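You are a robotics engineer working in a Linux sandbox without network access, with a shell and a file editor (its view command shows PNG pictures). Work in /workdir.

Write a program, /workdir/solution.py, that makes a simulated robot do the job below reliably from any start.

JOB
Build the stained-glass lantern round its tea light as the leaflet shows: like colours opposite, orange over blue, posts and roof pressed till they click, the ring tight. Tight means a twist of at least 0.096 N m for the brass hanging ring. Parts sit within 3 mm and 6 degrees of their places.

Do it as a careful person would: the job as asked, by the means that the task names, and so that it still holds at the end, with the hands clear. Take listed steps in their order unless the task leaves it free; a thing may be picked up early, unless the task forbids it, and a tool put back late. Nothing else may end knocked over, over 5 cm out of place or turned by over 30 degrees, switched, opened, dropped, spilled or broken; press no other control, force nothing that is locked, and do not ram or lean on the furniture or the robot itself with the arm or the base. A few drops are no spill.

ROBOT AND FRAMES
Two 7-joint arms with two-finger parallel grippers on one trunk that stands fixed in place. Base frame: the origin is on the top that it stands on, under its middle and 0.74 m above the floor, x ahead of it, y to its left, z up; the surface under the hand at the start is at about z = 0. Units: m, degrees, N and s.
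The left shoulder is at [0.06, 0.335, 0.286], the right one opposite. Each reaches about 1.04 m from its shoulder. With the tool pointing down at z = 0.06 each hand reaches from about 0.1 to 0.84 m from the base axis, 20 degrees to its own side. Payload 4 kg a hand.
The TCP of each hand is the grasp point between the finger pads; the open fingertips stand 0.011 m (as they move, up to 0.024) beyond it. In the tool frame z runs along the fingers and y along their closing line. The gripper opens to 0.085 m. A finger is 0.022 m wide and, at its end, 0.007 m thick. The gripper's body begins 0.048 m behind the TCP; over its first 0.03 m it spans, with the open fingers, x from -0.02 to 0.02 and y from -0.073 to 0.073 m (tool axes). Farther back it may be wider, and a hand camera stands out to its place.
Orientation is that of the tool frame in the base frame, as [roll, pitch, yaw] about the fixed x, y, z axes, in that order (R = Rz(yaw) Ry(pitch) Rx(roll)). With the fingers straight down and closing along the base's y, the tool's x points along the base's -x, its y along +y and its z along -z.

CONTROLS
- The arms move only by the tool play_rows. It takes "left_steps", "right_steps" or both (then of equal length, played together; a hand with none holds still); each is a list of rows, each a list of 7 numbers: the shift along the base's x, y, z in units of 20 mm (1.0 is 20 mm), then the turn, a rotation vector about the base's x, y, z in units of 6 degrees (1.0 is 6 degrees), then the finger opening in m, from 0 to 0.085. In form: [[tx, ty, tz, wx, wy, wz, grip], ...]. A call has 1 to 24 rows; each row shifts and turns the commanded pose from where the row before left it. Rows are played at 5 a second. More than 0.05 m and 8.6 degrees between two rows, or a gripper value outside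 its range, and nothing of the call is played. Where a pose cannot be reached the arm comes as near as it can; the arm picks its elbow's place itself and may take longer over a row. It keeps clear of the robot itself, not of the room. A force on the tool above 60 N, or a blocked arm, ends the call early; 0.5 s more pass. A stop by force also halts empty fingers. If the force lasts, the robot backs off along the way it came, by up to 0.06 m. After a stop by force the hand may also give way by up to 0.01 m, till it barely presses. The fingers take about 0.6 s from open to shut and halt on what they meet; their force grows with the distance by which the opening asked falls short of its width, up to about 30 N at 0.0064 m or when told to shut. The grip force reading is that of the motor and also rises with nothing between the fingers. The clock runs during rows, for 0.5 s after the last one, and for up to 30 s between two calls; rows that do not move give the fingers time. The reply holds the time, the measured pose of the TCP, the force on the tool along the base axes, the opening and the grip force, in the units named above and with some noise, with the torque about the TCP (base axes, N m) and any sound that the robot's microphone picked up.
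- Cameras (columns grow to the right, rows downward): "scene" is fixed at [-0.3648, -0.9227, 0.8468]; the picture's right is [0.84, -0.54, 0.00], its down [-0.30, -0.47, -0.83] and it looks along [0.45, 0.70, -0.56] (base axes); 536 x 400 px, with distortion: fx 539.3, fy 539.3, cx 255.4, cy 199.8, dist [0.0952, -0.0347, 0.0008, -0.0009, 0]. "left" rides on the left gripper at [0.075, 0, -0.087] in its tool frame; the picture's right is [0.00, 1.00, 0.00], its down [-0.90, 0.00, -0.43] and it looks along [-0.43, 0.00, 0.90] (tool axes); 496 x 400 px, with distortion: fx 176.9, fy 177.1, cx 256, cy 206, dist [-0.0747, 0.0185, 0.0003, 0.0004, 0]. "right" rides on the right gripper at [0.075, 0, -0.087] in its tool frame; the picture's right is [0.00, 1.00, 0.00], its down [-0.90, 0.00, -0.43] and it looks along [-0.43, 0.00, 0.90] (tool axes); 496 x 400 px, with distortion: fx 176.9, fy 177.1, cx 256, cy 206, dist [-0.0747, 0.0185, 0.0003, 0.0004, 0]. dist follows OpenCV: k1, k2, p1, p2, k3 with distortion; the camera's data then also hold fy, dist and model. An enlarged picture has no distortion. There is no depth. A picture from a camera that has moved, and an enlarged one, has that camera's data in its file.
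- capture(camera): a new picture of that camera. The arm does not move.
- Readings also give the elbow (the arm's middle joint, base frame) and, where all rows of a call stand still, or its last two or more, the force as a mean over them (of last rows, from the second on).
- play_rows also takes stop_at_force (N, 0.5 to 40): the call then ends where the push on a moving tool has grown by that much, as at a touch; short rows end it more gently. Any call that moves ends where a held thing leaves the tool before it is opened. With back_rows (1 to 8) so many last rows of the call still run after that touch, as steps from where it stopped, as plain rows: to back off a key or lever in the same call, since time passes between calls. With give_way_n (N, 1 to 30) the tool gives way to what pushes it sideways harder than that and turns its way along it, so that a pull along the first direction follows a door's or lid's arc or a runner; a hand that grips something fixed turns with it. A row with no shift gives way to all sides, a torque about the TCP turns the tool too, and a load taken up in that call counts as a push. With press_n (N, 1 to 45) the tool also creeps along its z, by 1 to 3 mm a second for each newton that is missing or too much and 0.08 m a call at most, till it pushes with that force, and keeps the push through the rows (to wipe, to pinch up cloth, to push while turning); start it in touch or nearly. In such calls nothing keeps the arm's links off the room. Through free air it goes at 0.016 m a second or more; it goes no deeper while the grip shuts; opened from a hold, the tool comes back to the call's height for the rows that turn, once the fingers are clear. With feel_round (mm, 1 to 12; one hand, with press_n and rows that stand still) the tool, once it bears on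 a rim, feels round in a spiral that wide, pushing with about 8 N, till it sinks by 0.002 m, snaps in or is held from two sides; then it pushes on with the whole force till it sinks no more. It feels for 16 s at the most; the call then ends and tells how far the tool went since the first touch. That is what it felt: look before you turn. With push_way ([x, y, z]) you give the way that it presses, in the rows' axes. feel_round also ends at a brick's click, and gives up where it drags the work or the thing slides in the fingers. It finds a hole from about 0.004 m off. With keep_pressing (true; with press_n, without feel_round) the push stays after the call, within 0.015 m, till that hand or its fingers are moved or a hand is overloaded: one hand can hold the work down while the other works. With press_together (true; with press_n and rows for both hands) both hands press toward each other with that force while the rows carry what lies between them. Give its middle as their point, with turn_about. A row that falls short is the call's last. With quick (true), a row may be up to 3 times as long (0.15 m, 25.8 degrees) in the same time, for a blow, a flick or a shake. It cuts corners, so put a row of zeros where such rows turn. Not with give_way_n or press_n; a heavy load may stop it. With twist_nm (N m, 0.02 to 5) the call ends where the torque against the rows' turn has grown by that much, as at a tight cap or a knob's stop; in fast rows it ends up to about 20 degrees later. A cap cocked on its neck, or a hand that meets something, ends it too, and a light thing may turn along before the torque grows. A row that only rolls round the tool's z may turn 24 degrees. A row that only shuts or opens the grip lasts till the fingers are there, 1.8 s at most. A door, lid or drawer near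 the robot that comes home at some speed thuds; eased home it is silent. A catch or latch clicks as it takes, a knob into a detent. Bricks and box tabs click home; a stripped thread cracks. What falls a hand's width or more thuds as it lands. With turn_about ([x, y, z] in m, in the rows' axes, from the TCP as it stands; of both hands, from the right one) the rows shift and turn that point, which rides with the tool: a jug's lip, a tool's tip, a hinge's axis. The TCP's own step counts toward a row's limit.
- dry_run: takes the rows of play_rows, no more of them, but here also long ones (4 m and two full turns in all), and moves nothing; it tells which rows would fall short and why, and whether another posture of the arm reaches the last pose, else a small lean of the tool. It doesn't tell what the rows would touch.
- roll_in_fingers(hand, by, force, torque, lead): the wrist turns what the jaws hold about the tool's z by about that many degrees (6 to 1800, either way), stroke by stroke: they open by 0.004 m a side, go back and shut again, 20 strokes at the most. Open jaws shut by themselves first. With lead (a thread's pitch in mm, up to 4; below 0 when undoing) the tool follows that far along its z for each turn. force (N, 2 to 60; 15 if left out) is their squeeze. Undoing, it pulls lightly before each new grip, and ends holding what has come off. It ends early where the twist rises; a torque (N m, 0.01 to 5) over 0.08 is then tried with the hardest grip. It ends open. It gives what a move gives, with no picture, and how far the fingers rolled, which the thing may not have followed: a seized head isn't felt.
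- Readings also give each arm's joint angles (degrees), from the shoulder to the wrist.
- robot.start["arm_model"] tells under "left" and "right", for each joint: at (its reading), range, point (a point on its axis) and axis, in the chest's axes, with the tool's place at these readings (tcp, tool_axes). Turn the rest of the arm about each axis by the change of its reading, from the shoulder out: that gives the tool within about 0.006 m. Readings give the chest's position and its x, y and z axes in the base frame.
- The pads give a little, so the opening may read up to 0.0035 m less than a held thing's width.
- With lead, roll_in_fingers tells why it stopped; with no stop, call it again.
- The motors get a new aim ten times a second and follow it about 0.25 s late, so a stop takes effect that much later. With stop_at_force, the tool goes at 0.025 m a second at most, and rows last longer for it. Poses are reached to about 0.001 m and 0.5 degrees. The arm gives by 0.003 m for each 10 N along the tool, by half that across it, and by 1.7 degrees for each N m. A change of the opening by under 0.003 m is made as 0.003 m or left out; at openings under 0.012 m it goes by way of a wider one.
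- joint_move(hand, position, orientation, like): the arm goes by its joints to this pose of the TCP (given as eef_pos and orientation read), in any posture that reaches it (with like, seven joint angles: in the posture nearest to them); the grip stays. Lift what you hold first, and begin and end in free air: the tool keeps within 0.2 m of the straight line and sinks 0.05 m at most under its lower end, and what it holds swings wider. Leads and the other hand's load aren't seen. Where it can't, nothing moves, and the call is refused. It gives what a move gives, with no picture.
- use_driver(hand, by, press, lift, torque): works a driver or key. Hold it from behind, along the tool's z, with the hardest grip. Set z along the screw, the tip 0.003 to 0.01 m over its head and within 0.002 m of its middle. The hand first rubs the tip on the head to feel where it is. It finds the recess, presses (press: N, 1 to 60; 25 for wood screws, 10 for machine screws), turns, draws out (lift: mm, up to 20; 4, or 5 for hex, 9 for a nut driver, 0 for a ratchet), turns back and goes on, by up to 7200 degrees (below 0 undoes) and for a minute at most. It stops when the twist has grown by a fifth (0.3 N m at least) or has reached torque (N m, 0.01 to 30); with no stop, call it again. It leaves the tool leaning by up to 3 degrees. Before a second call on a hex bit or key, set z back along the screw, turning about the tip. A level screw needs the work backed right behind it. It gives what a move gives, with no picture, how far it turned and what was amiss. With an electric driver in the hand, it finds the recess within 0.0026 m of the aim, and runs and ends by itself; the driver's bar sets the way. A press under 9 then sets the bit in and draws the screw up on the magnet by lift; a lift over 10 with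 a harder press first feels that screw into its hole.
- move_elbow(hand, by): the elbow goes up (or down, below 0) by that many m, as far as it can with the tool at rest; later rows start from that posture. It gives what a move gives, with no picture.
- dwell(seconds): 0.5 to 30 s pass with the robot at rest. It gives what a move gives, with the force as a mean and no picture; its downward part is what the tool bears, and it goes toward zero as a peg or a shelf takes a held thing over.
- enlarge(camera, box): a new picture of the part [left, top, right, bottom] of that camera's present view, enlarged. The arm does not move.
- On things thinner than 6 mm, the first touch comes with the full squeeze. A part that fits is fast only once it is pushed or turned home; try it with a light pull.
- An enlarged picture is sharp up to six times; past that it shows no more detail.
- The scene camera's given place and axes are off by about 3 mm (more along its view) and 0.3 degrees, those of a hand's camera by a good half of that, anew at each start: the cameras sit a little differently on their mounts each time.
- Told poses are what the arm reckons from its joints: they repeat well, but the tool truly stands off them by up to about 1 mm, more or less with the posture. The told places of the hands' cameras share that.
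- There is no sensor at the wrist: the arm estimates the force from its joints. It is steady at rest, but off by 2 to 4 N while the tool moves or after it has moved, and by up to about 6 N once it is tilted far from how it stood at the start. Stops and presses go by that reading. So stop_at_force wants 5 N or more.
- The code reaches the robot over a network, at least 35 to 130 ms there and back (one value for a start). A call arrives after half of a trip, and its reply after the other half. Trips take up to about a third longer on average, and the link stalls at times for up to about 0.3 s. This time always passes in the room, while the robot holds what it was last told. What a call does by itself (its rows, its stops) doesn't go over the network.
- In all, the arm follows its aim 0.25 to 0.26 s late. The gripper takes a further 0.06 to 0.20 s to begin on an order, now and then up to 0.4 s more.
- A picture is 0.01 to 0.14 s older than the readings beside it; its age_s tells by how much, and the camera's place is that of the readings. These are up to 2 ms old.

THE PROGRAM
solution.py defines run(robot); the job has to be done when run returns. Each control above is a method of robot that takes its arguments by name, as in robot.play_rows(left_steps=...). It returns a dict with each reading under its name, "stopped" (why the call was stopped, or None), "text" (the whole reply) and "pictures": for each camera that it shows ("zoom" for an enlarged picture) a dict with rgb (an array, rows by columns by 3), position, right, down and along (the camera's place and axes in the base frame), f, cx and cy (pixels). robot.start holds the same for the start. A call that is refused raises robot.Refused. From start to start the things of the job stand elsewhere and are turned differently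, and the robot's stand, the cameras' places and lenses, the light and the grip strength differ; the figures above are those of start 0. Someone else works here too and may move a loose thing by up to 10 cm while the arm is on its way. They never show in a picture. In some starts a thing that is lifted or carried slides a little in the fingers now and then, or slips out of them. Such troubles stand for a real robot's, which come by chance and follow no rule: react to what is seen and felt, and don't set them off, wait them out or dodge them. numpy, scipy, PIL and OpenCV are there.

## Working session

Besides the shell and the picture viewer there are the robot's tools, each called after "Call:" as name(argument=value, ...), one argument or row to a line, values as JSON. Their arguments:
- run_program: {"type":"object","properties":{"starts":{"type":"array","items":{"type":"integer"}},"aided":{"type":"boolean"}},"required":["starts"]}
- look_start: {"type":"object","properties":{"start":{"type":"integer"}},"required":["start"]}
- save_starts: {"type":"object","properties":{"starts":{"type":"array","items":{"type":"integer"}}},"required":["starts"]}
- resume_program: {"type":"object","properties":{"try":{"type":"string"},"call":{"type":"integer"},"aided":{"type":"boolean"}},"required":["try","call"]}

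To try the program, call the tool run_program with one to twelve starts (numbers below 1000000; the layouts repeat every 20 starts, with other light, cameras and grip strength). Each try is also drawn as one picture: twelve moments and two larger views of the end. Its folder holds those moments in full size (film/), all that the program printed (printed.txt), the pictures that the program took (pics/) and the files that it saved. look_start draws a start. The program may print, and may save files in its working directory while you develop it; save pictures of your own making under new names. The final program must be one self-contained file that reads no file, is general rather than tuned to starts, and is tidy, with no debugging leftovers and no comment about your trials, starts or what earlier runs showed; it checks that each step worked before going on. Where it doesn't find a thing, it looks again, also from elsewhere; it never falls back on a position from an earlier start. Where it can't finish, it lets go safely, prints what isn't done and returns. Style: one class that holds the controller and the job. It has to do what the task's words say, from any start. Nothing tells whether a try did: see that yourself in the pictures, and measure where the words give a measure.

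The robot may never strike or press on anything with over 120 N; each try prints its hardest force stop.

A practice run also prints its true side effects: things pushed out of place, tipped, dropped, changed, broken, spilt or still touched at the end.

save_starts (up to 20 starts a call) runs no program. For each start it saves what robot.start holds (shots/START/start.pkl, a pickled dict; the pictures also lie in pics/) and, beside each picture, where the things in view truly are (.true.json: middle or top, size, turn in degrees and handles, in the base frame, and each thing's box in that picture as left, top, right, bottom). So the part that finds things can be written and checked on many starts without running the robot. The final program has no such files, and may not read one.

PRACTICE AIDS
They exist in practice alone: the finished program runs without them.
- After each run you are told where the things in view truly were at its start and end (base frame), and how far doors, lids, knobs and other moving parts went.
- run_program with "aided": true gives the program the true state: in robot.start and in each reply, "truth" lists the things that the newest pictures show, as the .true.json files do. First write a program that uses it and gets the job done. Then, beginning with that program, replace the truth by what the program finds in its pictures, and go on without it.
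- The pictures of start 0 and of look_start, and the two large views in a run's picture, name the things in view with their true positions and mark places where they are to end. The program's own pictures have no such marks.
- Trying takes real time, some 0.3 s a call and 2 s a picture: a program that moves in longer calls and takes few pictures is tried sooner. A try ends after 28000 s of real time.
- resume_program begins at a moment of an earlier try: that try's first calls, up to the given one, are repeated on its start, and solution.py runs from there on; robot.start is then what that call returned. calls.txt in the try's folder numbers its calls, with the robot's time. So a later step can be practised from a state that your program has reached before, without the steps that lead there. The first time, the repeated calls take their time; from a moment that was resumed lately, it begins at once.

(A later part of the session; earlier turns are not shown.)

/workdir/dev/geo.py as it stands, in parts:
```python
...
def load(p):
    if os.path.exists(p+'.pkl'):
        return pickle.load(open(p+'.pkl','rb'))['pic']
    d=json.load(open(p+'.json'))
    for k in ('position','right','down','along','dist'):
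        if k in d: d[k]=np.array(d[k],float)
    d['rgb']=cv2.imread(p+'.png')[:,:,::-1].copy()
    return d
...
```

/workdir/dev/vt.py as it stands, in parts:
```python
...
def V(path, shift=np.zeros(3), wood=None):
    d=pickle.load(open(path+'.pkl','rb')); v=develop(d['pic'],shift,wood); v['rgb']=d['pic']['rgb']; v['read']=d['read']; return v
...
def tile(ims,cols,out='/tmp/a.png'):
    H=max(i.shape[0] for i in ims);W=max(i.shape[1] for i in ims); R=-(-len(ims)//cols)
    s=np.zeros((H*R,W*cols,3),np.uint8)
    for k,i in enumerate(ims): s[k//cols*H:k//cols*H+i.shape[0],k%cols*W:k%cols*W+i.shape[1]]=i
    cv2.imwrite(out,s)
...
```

View /tmp/a.png

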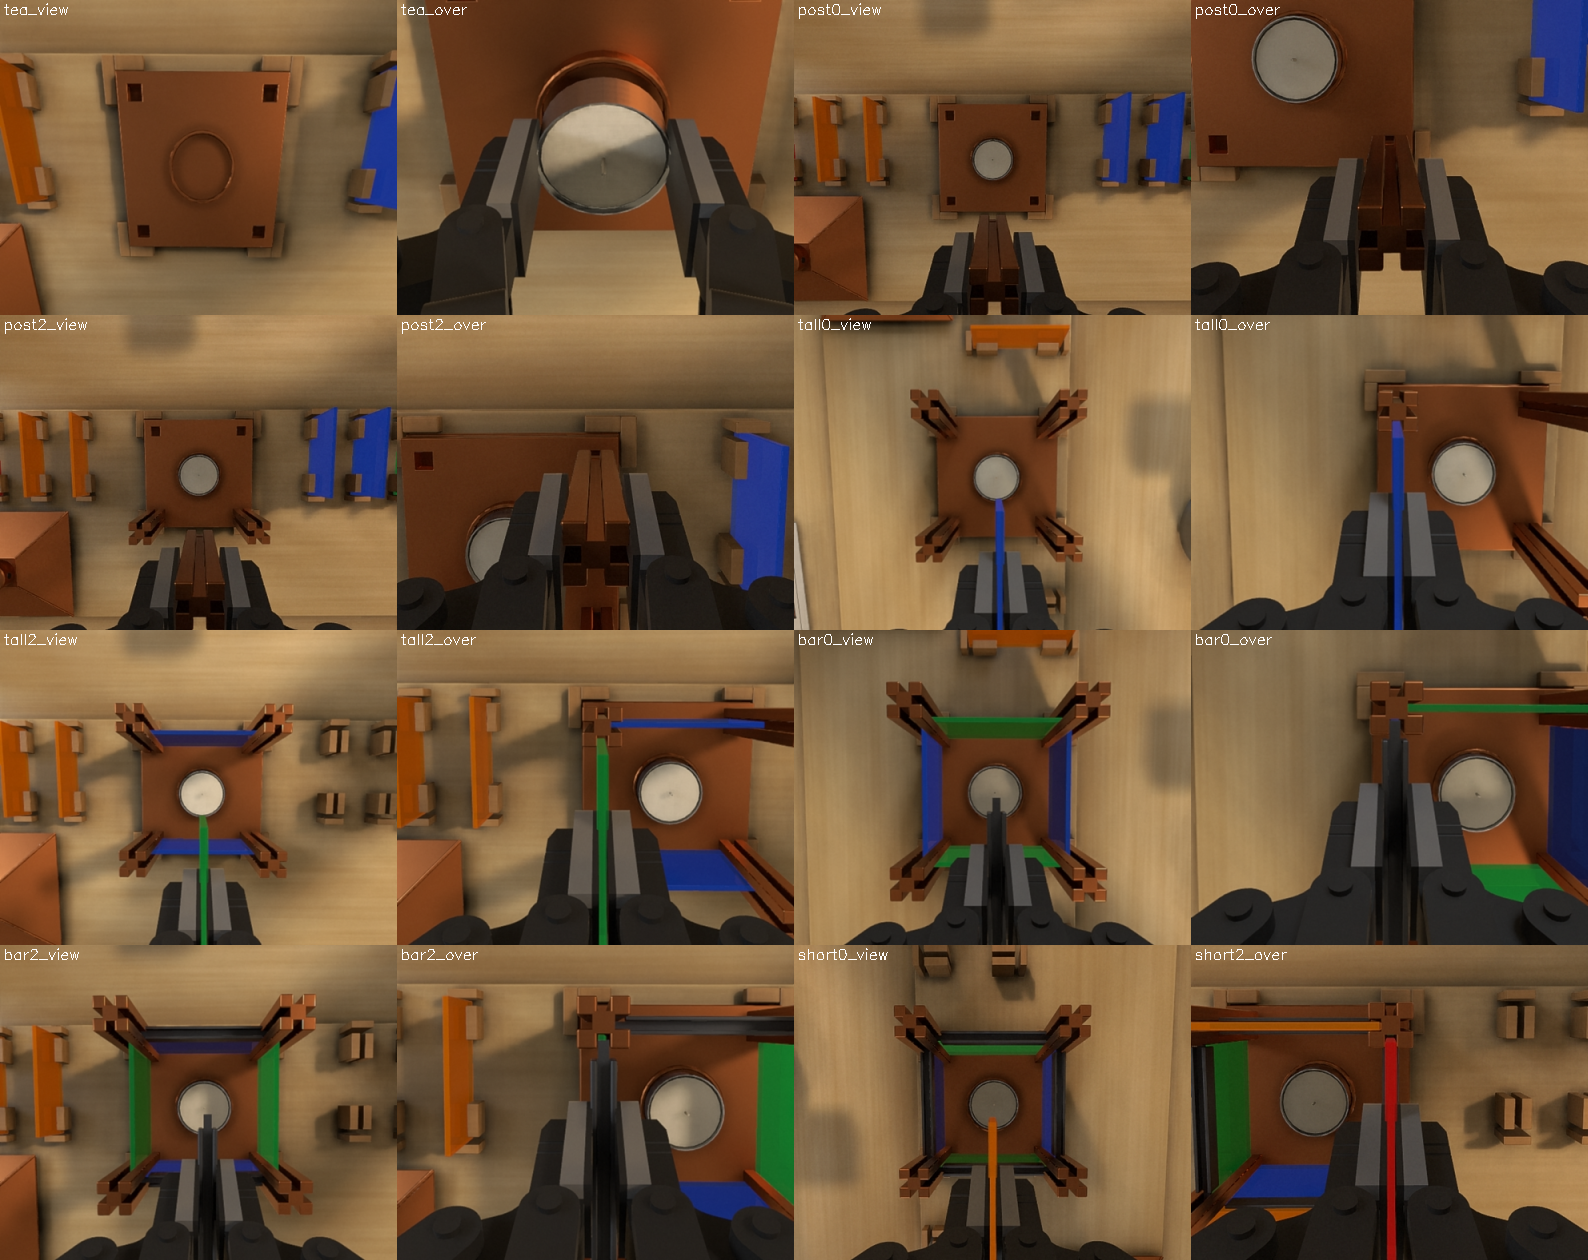

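```bash
cd /workdir; python3 - <<'E'
import pickle,glob,numpy as np
from scipy.spatial.transform import Rotation as R
np.set_printoptions(precision=2,suppress=True,linewidth=200)
for s in range(101,107):
  for h,names in (('left','sv_left tea ring blue bar green'),('right','sv_right post post2 roof orange base')):
    M=[]
    for n in names.split():
        d=pickle.load(open(f'runs/010_start{s}/{n}.pkl','rb')); p=d['pic']; r=d['read']
        T=R.from_euler('xyz',r[h+'_orientation'],degrees=True).as_matrix()
        A=T.T@np.array([p['right'],p['down'],p['along']]).T
        M.append(np.r_[T.T@(p['position']-r[h+'_eef_pos'])*1000,R.from_matrix(A).as_euler('xyz',degrees=True)])
    print(s,h,np.mean(M,0),np.std(M,0), p['f'])
import os
fs=sorted(glob.glob('shots/*/start.pkl'))
print(len(fs))
for f in fs[:20]:
    d=pickle.load(open(f,'rb'))
    o=[]
    for h in ('left','right'):
        p=d['pictures'][h]; T=R.from_euler('xyz',d[h+'_orientation'],degrees=True).as_matrix()
        A=T.T@np.array([p['right'],p['down'],p['along']]).T
        o+= [np.r_[T.T@(np.array(p['position'])-d[h+'_eef_pos'])*1000,R.from_matrix(A).as_euler('xyz',degrees=True)],p['f'],p['cx'],p['cy'],p['rgb'].shape[:2]]
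    print(f.split('/')[1],*o, d['left_eef_pos'],d['right_eef_pos'])
print(d.keys()); print({k:v for k,v in p.items() if k!='rgb'})
E
```

```text
101 left [ 74.95   0.13 -87.04 -25.49  -0.03  89.98] [0.21 0.16 0.15 0.03 0.03 0.03] 521.0
101 right [ 75.25  -0.27 -87.13 -25.49  -0.01  89.99] [0.15 0.18 0.02 0.03 0.03 0.02] 567.0
102 left [ 74.91  -0.33 -87.19 -25.44  -0.01  90.04] [0.14 0.21 0.08 0.03 0.03 0.01] 521.7
102 right [ 74.68  -0.   -87.11 -25.44  -0.01  90.  ] [0.1  0.16 0.19 0.04 0.03 0.03] 567.0
103 left [ 74.85   0.   -87.1  -25.52  -0.02  89.95] [0.15 0.18 0.13 0.02 0.03 0.04] 521.7
103 right [ 75.11   0.19 -87.19 -25.47  -0.01  89.95] [0.24 0.2  0.15 0.03 0.08 0.04] 567.0
104 left [ 74.88   0.3  -87.19 -25.46  -0.06  90.  ] [0.17 0.14 0.1  0.04 0.02 0.03] 521.7
104 right [ 75.39   0.03 -87.01 -25.46  -0.02  89.98] [0.13 0.2  0.1  0.07 0.04 0.02] 567.0
105 left [ 74.75  -0.17 -87.11 -25.56  -0.02  90.  ] [0.1  0.14 0.17 0.03 0.04 0.02] 521.7
105 right [ 74.8    0.28 -87.21 -25.5   -0.02  90.02] [0.24 0.32 0.12 0.03 0.06 0.03] 567.0
106 left [ 75.17  -0.23 -87.04 -25.48  -0.03  90.  ] [0.12 0.17 0.12 0.04 0.05 0.02] 521.4
106 right [ 74.44  -0.16 -87.32 -25.48  -0.01  90.  ] [0.34 0.41 0.23 0.05 0.06 0.05] 567.0
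20
0 [ 75.2   -0.23 -86.9  -25.61   0.01  90.01] 176.9 256.0 206.0 (400, 496) [ 74.85   0.37 -87.33 -25.56  -0.01  90.02] 176.9 256.0 206.0 (400, 496) [0.4383, 0.1389, 0.2651] [0.4904, -0.235, 0.2803]
1 [ 75.3   -0.18 -87.5  -25.46   0.03  89.96] 176.9 256.0 206.0 (400, 496) [ 74.75   0.1  -87.03 -25.44   0.01  90.06] 176.9 256.0 206.0 (400, 496) [0.4331, 0.1527, 0.3161] [0.4831, -0.2495, 0.3026]
10 [ 74.9    0.17 -87.1  -25.51   0.06  89.95] 176.9 256.0 206.0 (400, 496) [ 75.4    0.02 -87.   -25.47   0.    89.98] 176.9 256.0 206.0 (400, 496) [0.3662, 0.0859, 0.343] [0.4662, -0.2793, 0.2778]
11 [ 75.     0.4  -87.2  -25.47  -0.02  90.  ] 176.9 256.0 206.0 (400, 496) [ 75.5   -0.1  -87.1  -25.51   0.    90.02] 176.9 256.0 206.0 (400, 496) [0.4307, 0.1609, 0.2561] [0.4734, -0.267, 0.2981]
12 [ 74.7    0.4  -87.1  -25.54  -0.03  89.97] 176.9 256.0 206.0 (400, 496) [ 75.3    0.3  -87.   -25.51   0.01  89.95] 176.9 256.0 206.0 (400, 496) [0.3653, 0.089, 0.3577] [0.4597, -0.2895, 0.3525]
13 [ 75.2    0.3  -87.   -25.54  -0.03  89.94] 176.9 256.0 206.0 (400, 496) [ 75.5   -0.   -87.1  -25.5   -0.11  90.01] 176.9 256.0 206.0 (400, 496) [0.4416, 0.1296, 0.2881] [0.4758, -0.2626, 0.2759]
14 [ 74.5   -0.2  -87.2  -25.47  -0.01  90.02] 176.9 256.0 206.0 (400, 496) [ 74.99   0.46 -87.36 -25.47  -0.02  90.  ] 176.9 256.0 206.0 (400, 496) [0.3641, 0.0938, 0.3558] [0.4187, -0.189, 0.3593]
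15 [ 75.45   0.2  -86.97 -25.54  -0.05  90.04] 176.9 256.0 206.0 (400, 496) [ 75.05  -0.6  -86.93 -25.45  -0.03  90.01] 176.9 256.0 206.0 (400, 496) [0.4433, 0.1208, 0.3277] [0.4765, -0.2612, 0.3096]
16 [ 75.45  -0.09 -87.17 -25.49  -0.08  90.03] 176.9 256.0 206.0 (400, 496) [ 74.9   -0.6  -87.3  -25.44   0.    90.  ] 176.9 256.0 206.0 (400, 496) [0.4363, 0.1438, 0.2561] [0.4505, -0.3037, 0.3327]
17 [ 74.6   -0.2  -86.9  -25.52  -0.17  89.91] 176.9 256.0 206.0 (400, 496) [ 74.8    0.5  -87.   -25.54  -0.1   89.95] 176.9 256.0 206.0 (400, 496) [0.4283, 0.1655, 0.2772] [0.4557, -0.2962, 0.2726]
18 [ 74.7    0.3  -87.1  -25.55  -0.05  90.09] 176.9 256.0 206.0 (400, 496) [ 75.75  -0.27 -87.33 -25.55   0.    90.14] 176.9 256.0 206.0 (400, 496) [0.3606, 0.1073, 0.3581] [0.4494, -0.3057, 0.3064]
19 [ 74.9    0.1  -86.9  -25.51   0.07  90.  ] 176.9 256.0 206.0 (400, 496) [ 75.3    0.7  -87.   -25.56   0.11  90.04] 176.9 256.0 206.0 (400, 496) [0.4371, 0.1427, 0.3476] [0.4855, -0.2457, 0.3129]
2 [ 75.3    0.1  -87.   -25.42   0.    89.97] 176.9 256.0 206.0 (400, 496) [ 74.65  -0.5  -87.13 -25.37   0.05  89.98] 176.9 256.0 206.0 (400, 496) [0.4336, 0.1534, 0.3084] [0.4517, -0.3022, 0.3138]
3 [ 75.4   -0.38 -87.3  -25.43  -0.05  89.98] 176.9 256.0 206.0 (400, 496) [ 74.5   -0.4  -87.2  -25.4   -0.12  89.96] 176.9 256.0 206.0 (400, 496) [0.4445, 0.117, 0.3039] [0.4636, -0.2822, 0.3579]
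4 [ 75.1   -0.3  -87.3  -25.5   -0.02  90.  ] 176.9 256.0 206.0 (400, 496) [ 74.45   0.3  -87.03 -25.43   0.01  89.97] 176.9 256.0 206.0 (400, 496) [0.4329, 0.1546, 0.3104] [0.462, -0.2864, 0.331]
5 [ 75.6    0.1  -87.3  -25.51  -0.03  90.07] 176.9 256.0 206.0 (400, 496) [ 74.4   -0.67 -86.96 -25.48   0.    90.04] 176.9 256.0 206.0 (400, 496) [0.4495, 0.096, 0.302] [0.4641, -0.2824, 0.303]
6 [ 74.6   -0.75 -87.   -25.41  -0.08  89.95] 176.9 256.0 206.0 (400, 496) [ 75.05   0.39 -87.13 -25.45  -0.07  89.99] 176.9 256.0 206.0 (400, 496) [0.4484, 0.1021, 0.2594] [0.4731, -0.2689, 0.3149]
7 [ 74.7    0.2  -87.1  -25.47   0.01  89.99] 176.9 256.0 206.0 (400, 496) [ 75.4    0.33 -87.2  -25.47   0.02  89.98] 176.9 256.0 206.0 (400, 496) [0.4479, 0.103, 0.279] [0.5265, -0.2528, 0.2673]
8 [ 74.7    0.4  -87.1  -25.51   0.    90.03] 176.9 256.0 206.0 (400, 496) [ 75.6    0.3  -87.   -25.53   0.05  90.04] 176.9 256.0 206.0 (400, 496) [0.4457, 0.1119, 0.3236] [0.4766, -0.2615, 0.3422]
9 [ 75.4    0.5  -86.9  -25.49  -0.01  89.97] 176.9 256.0 206.0 (400, 496) [ 75.45  -0.38 -87.07 -25.47  -0.04  89.94] 176.9 256.0 206.0 (400, 496) [0.3613, 0.1053, 0.356] [0.4894, -0.2365, 0.2986]
dict_keys(['stopped', 'text', 't', 'left_eef_pos', 'left_orientation', 'left_wrist_force', 'left_torque', 'left_opening', 'left_finger_force', 'left_joint angles', 'left_elbow', 'right_eef_pos', 'right_orientation', 'right_wrist_force', 'right_torque', 'right_opening', 'right_finger_force', 'right_joint angles', 'right_elbow', 'chest position', 'chest axes', 'pictures', 'arm_model'])
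{'position': array([ 0.41, -0.24,  0.39]), 'right': array([0., 1., 0.]), 'down': array([ 0.9 , -0.  ,  0.43]), 'along': array([ 0.43,  0.  , -0.9 ]), 'f': 176.9, 'cx': 256.0, 'cy': 206.0, 'fy': 177.1, 'dist': array([-0.07,  0.02,  0.  ,  0.  ,  0.  ]), 'model': 'radial', 'age_s': 0.027}
```

```bash
cd /workdir; grep -v "^   \(z\|fine\)" runs/007_start0/printed.txt | cut -c1-230 | sed -n 1,140p
```

```text
== tea
   shut t 13.6 left [0.32, 0.2002, 0.0458] [180.0, 0.0, 179.9] F [-2.0, -0.6, 0.8] T [0.37, -0.25, -0.06] op 0.0381 30.0 q [6.3, 31.5, -26.4, 134.1, 39.1, 21.7, 113.8] stop None
   grasp err [ 0.   0.2 -0.2]
    ([0.231, -0.05, 0.048], -90.0, 0)
   entry 0 0 -2.8 [-0.6, 0.5, -0.2]
   stopped stopped in row 1 (left hand): the force on the tool changed by as much as was asked; the commanded pose now lies on the row's line, as far along as the tool got
   down t 37.0 left [0.2309, -0.0502, 0.0595] [-180.0, -0.1, 179.8] F [-0.6, 0.8, 0.8] T [-0.01, 0.01, 0.02] op 0.0381 29.9 q [42.1, 40.8, -34.8, 110.1, 35.1, 40.3, 82.1] stop stopped in row 1 (left hand): the force on the tool ch
    ([0.231, -0.05, 0.037], -90.0, 0)
== post0
   shut t 57.6 right [0.2758, -0.365, 0.123] [179.8, -18.1, 179.8] F [0.4, -1.3, 3.0] T [0.1, -0.11, -0.05] op 0.0161 29.7 q [-51.2, 35.4, -62.5, 125.8, 31.6, 60.4, 146.8] stop None
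   grasp err [0.4 0.  0.2]
    ([0.273, -0.008, 0.092], -90.0, 0)
   entry 0 0 -2.8 [2.5, 0.0, -0.1]
   stopped stopped in row 2 (right hand): the force on the tool changed by as much as was asked; the commanded pose now lies on the row's line, as far along as the tool got
   down t 78.5 right [0.2753, -0.0077, 0.1285] [179.9, -18.2, 179.8] F [2.1, -0.2, 1.8] T [-0.06, 0.29, 0.12] op 0.0161 29.8 q [11.8, 45.5, -55.8, 101.1, 23.2, 61.3, 105.6] stop stopped in row 2 (right hand): the force on the tool
   heard snap
    ([0.272, -0.008, 0.077], -90.0, 0)
== post1
   shut t 101.4 right [0.2758, -0.4254, 0.1227] [179.9, -17.9, -179.7] F [0.9, 1.4, 1.2] T [-0.27, 0.12, 0.13] op 0.0161 29.0 q [-62.6, 39.1, -66.1, 123.8, 38.0, 65.3, 152.1] stop None
   grasp err [ 0.4 -0.4 -0.1]
    ([0.272, -0.092, 0.091], -90.0, 0)
   entry 0 0 -2.2 [0.7, 2.0, 2.5]
   down t 120.4 right [0.2758, -0.0918, 0.1278] [-180.0, -18.1, 179.9] F [0.5, 1.7, 6.7] T [-0.33, -0.16, 0.03] op 0.0161 29.5 q [-1.9, 42.1, -60.2, 111.7, 24.7, 58.8, 110.2] stop None
   heard snap
    ([0.272, -0.092, 0.077], -90.0, 0)
== post2
   shut t 140.2 right [0.2198, -0.3652, 0.1229] [-179.9, -18.0, -180.0] F [1.7, 0.6, 1.6] T [-0.22, 0.22, 0.17] op 0.0161 29.5 q [-60.4, 36.0, -73.8, 135.0, 35.1, 59.4, 139.5] stop None
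   grasp err [ 0.4 -0.2  0.1]
    ([0.189, -0.009, 0.092], -90.0, 0)
   entry 0 0 -3.5 [1.9, 0.0, -0.2]
   stopped stopped in row 2 (right hand): the force on the tool changed by as much as was asked; the commanded pose now lies on the row's line, as far along as the tool got
   down t 159.4 right [0.1914, -0.0074, 0.1282] [-179.8, -17.8, 179.5] F [1.2, -0.4, 1.2] T [-0.08, 0.27, -0.04] op 0.0161 29.7 q [17.9, 39.9, -55.9, 111.3, 19.7, 52.7, 97.8] stop stopped in row 2 (right hand): the force on the to
   heard snap
    ([0.189, -0.008, 0.077], -90.0, 0)
== post3
   shut t 181.2 right [0.2189, -0.4253, 0.1228] [-179.8, -17.6, 179.8] F [2.3, 2.5, 0.4] T [-0.47, 0.17, 0.03] op 0.0161 29.9 q [-73.1, 39.2, -75.8, 133.0, 40.9, 64.4, 147.2] stop None
   grasp err [-0.5 -0.3 -0. ]
    ([0.272, -0.092, 0.077], -90.0, 0)
   entry 0 0 -3.6 [0.9, 1.6, 1.7]
   stopped stopped in row 2 (right hand): the force on the tool changed by as much as was asked; the commanded pose now lies on the row's line, as far along as the tool got
   down t 198.9 right [0.1907, -0.0922, 0.1279] [180.0, -18.0, -180.0] F [1.2, 1.7, 3.4] T [-0.2, -0.09, 0.13] op 0.0161 29.4 q [3.1, 35.2, -61.0, 123.0, 19.3, 49.2, 104.5] stop stopped in row 2 (right hand): the force on the tool
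   heard snap
    ([0.189, -0.008, 0.077], -90.0, 0)
== tall0
   shut t 223.9 left [0.2078, 0.065, 0.083] [-179.8, -18.0, -180.0] F [-0.3, 0.8, -0.8] T [0.09, 0.08, -0.02] op 0.0029 24.7 q [18.1, 36.8, -40.9, 120.5, 12.6, 41.4, 114.7] stop None
   grasp err [-0.6  0.   0.2]
    ([0.273, -0.05, 0.169], 90.0, 0)
   entry 0 0 -3.0 [-0.7, -0.5, -0.3]
   down t 252.3 left [0.2728, -0.0554, 0.0969] [-179.8, -18.1, -90.1] F [-2.4, 1.2, 7.7] T [0.33, -0.17, 0.02] op 0.0029 24.7 q [35.7, 30.1, -24.2, 120.3, 6.4, 16.8, 28.8] stop None
    ([0.273, -0.05, 0.059], 90.0, 0)
== tall1
   shut t 269.7 left [0.2087, 0.1102, 0.0829] [-179.8, -17.7, 179.8] F [0.7, 0.2, -0.3] T [-0.12, 0.05, 0.01] op 0.0029 24.9 q [9.1, 35.8, -45.4, 126.2, 17.0, 39.9, 114.8] stop None
   grasp err [0.3 0.2 0.1]
    ([0.189, -0.05, 0.169], 90.0, 0)
   entry 0 0 -2.8 [0.0, 0.7, 1.3]
   stopped stopped in row 2 (left hand): the force on the tool changed by as much as was asked; the commanded pose now lies on the row's line, as far along as the tool got
   down t 293.7 left [0.1887, -0.054, 0.0969] [-179.6, -17.8, -90.1] F [-0.9, 1.3, 1.7] T [0.17, -0.04, -0.04] op 0.0029 24.7 q [49.4, 26.0, -21.8, 127.9, 15.3, 11.5, 7.7] stop stopped in row 2 (left hand): the force on the tool c
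    ([0.189, -0.05, 0.059], 90.0, 0)
== tall2
   shut t 311.2 left [0.2083, 0.1547, 0.0823] [179.8, -17.9, 179.9] F [-1.7, 0.1, -0.4] T [0.12, -0.42, -0.23] op 0.0029 24.6 q [-1.2, 36.4, -51.1, 130.7, 23.1, 40.3, 113.5] stop None
   grasp err [-0.1 -0.3 -0.5]
    ([0.231, -0.092, 0.17], 0.0, 0)
   heard pop
   entry 0 0 -2.8 [-0.7, -0.2, -1.3]
   stopped stopped in row 2 (left hand): the force on the tool changed by as much as was asked; the commanded pose now lies on the row's line, as far along as the tool got
   down t 334.9 left [0.2263, -0.0923, 0.0961] [-179.9, -17.9, -180.0] F [-0.4, 1.7, 2.3] T [-0.1, -0.36, 0.13] op 0.0029 25.0 q [30.3, 50.5, -48.6, 92.8, 22.3, 57.9, 98.2] stop stopped in row 2 (left hand): the force on the tool 
    ([0.231, -0.092, 0.059], 0.0, 0)
== tall3
   shut t 351.8 left [0.2081, 0.1999, 0.0832] [179.9, -18.1, -179.7] F [-0.1, 1.7, -0.7] T [-0.22, 0.02, 0.18] op 0.0029 25.3 q [-10.7, 35.0, -52.7, 134.9, 24.9, 40.0, 118.2] stop None
   grasp err [-0.3 -0.1  0.4]
    ([0.231, -0.008, 0.169], 0.0, 0)
   heard pop
   entry 0 0 -3.4 [-1.0, 0.4, -0.4]
   stopped stopped in row 2 (left hand): the force on the tool changed by as much as was asked; the commanded pose now lies on the row's line, as far along as the tool got
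   down t 375.4 left [0.2261, -0.0085, 0.0972] [-179.9, -17.9, 179.9] F [-0.6, 0.7, 1.4] T [-0.04, -0.07, 0.06] op 0.0029 25.0 q [19.6, 45.2, -51.2, 106.8, 22.5, 52.1, 101.1] stop stopped in row 2 (left hand): the force on the too
    ([0.231, -0.008, 0.059], 0.0, 0)
== bar0
   shut t 392.8 left [0.2104, 0.2449, 0.0451] [-180.0, -22.0, 180.0] F [0.7, -0.1, 0.4] T [-0.04, -0.04, -0.19] op 0.0073 29.6 q [-16.7, 43.6, -48.0, 136.5, 35.0, 38.1, 119.4] stop None
   grasp err [ 0.4 -0.1 -0.2]
    ([0.273, -0.05, 0.141], 90.0, 1)
   entry 0 0 -2.9 [-1.8, 0.4, 0.2]
   stopped stopped in row 11 (left hand): the force on the tool changed by as much as was asked; the commanded pose now lies on the row's line, as far along as the tool got
   down t 417.7 left [0.2734, -0.0528, 0.107] [179.9, -22.0, -89.6] F [-0.7, 1.2, 1.6] T [0.14, -0.12, 0.03] op 0.0073 29.7 q [31.6, 28.5, -26.2, 123.2, -3.6, 12.8, 40.0] stop stopped in row 11 (left hand): the force on the tool c
    ([0.273, -0.049, 0.09], 90.0, 0)
== bar1
   shut t 434.9 left [0.2099, 0.2853, 0.0455] [-180.0, -22.0, -179.7] F [-0.1, 1.0, 1.0] T [0.01, -0.06, 0.04] op 0.0073 30.0 q [-21.1, 40.3, -41.8, 138.4, 32.6, 36.5, 130.6] stop None
   grasp err [-0.1  0.3  0.2]
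    ([0.189, -0.05, 0.141], 90.0, 0)
   entry 0 0 -2.9 [-1.3, 0.0, 1.4]
   down t 457.6 left [0.1888, -0.0533, 0.1073] [-179.9, -22.1, -90.2] F [-1.8, 0.5, 4.2] T [0.0, -0.26, 0.01] op 0.0073 29.8 q [47.2, 23.9, -21.5, 131.2, -4.2, 6.2, 28.8] stop None
    ([0.189, -0.05, 0.09], 90.0, 0)
== bar2
   shut t 475.0 left [0.2099, 0.325, 0.0449] [179.9, -22.0, -179.7] F [-1.1, 0.9, -1.2] T [-0.21, -0.24, 0.06] op 0.0073 30.0 q [-27.8, 39.3, -39.2, 139.1, 34.7, 37.2, 137.6] stop None
   grasp err [-0.1  0.  -0.4]
    ([0.232, -0.092, 0.142], 0.0, 0)
   entry 0 0 -1.3 [0.1, 0.6, 1.6]
   entry 0.6 0 -1.5 [0.4, 0.1, 4.1]
   entry -0.6 0 -3.5 [0.3, -0.2, 0.6]
   down t 518.5 left [0.2273, -0.0927, 0.1065] [-179.7, -21.8, 179.8] F [-0.1, 1.7, 3.3] T [-0.16, 0.11, -0.07] op 0.0073 30.0 q [30.2, 50.0, -45.7, 90.3, 15.3, 60.4, 105.1] stop None
    ([0.231, -0.092, 0.09], 0.0, 0)
== bar3
   shut t 536.5 left [0.2098, 0.3647, 0.0456] [179.8, -22.3, -179.9] F [-1.3, 0.8, 0.1] T [-0.01, -0.24, 0.01] op 0.0073 29.9 q [-36.0, 39.3, -39.1, 138.5, 38.1, 39.9, 143.0] stop None
   grasp err [-0.2 -0.3  0.3]
    ([0.232, -0.008, 0.142], 0.0, 1)
   entry 0 0 -2.8 [-0.7, 1.2, 0.2]
   down t 554.2 left [0.2276, -0.0085, 0.107] [-179.9, -21.9, 179.6] F [-0.3, 0.2, 5.6] T [0.03, -0.24, -0.07] op 0.0073 30.1 q [18.3, 46.0, -50.7, 103.9, 17.7, 55.8, 106.7] stop None
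    ([0.231, -0.008, 0.09], 0.0, 0)
== short0
   shut t 575.4 right [0.209, -0.1652, 0.0627] [179.7, -19.7, -179.7] F [0.6, 1.0, 1.3] T [-0.05, 0.04, 0.15] op 0.0029 25.1 q [-3.8, 41.6, -51.7, 131.7, 29.1, 38.9, 110.7] stop None
   grasp err [-0.2 -0.2  0.1]
    ([0.273, -0.05, 0.16], -90.0, 0)
   entry 0 0 -3.1 [1.9, 0.7, 2.0]
   down t 595.9 right [0.2732, -0.0457, 0.1386] [-180.0, -19.8, 90.0] F [0.9, 2.0, 6.3] T [-0.56, 0.34, 0.34] op 0.0029 24.7 q [3.0, 21.2, -46.0, 131.0, 3.6, 19.7, 41.7] stop None
    ([0.273, -0.05, 0.111], -90.0, 0)
== short1
   shut t 613.5 right [0.2094, -0.21, 0.063] [-179.8, -20.3, 179.9] F [2.1, 2.2, -0.3] T [-0.41, 0.27, 0.15] op 0.0029 24.9 q [-10.3, 39.4, -49.2, 134.9, 28.3, 38.5, 118.5] stop None
   grasp err [0.2 0.  0.4]
    ([0.189, -0.051, 0.159], -90.0, 0)
   entry 0 0 -2.9 [1.6, -1.8, -0.4]
   heard pop, pop
   stopped stopped in row 11 (right hand): the force on the tool changed by as much as was asked; the commanded pose now lies on the row's line, as far along as the tool got
   down t 638.6 right [0.1894, -0.0465, 0.1388] [-179.7, -20.0, 89.7] F [1.6, -1.4, 2.4] T [0.08, 0.34, 0.33] op 0.0029 24.8 q [10.1, 14.6, -50.5, 140.1, 2.9, 13.4, 29.0] stop stopped in row 11 (right hand): the force on the tool 
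   heard snap, snap
    ([0.189, -0.05, 0.111], -90.0, 0)
== short2
   shut t 657.3 right [0.2096, -0.2555, 0.0624] [179.8, -20.3, -179.9] F [0.9, 2.7, 0.8] T [-0.28, 0.13, 0.35] op 0.0029 25.4 q [-20.3, 39.1, -50.1, 137.8, 32.1, 39.0, 123.3] stop None
   grasp err [ 0.4 -0.5 -0.2]
    ([0.231, -0.008, 0.159], 0.0, 0)
   entry 0 0 -3.4 [0.3, 0.8, 1.7]
   down t 676.6 right [0.2273, -0.008, 0.138] [-179.8, -20.1, 179.7] F [3.7, 1.5, 5.8] T [-0.16, 0.49, 0.24] op 0.0029 24.6 q [14.5, 41.7, -54.9, 105.5, 17.6, 58.6, 105.0] stop None
    ([0.231, -0.008, 0.111], 0.0, 0)
== short3
   shut t 693.2 right [0.2094, -0.2996, 0.0622] [180.0, -19.8, 179.8] F [0.2, 1.0, -0.8] T [-0.3, -0.05, 0.16] op 0.0029 25.1 q [-29.4, 37.9, -49.6, 139.8, 35.4, 39.8, 128.9] stop None
   grasp err [ 0.2  0.4 -0.4]
    ([0.231, -0.092, 0.159], 0.0, 0)
   entry 0 0 -4.0 [1.9, 0.4, 3.4]
   down t 717.6 right [0.2273, -0.0916, 0.138] [179.9, -19.8, -179.9] F [0.5, 0.7, 8.8] T [-0.09, 0.18, 0.18] op 0.0029 25.3 q [0.9, 36.4, -58.2, 116.8, 17.0, 55.2, 112.3] stop None
    ([0.231, -0.092, 0.111], 0.0, 0)
```

```bash
cd /workdir; cat > /tmp/c.py <<'E'
import sys; sys.path.insert(0,'/workdir/dev')
from vt import *
ims=[]
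for s in range(101,107):
  for h in ('left','right'):
    v=V(f'runs/010_start{s}/sv_{h}')
    a,b,l=np.moveaxis(v['tint'],2,0)
    M={'copper':((a>0.2)&(b<-0.08)&(b>-1.3*a),(40,90,170)),
       'red':((a>0.45)&(b>-0.3*a),(0,0,255)),
       'brass':((b<-0.3)&(b<-1.3*a),(0,220,255)),
       'blue':((b>0.45)&(b-a>0.8),(255,60,0)),
       'green':((a<-0.35)&(b<0.1),(0,200,0)),
       'wax':((l>0.2)&(b-a>0.15),(255,255,255)),
       'grey':((l<-0.45)&(b-a>0.15)&(b-a<0.8),(128,128,128))}
    o=np.zeros(v['rgb'].shape,np.uint8)
    for k,(m,c) in M.items(): o[m]=c
    ims.append(o[60:340])
tile(ims,3)
E
python3 /tmp/c.py
```

```text
(no output)
```

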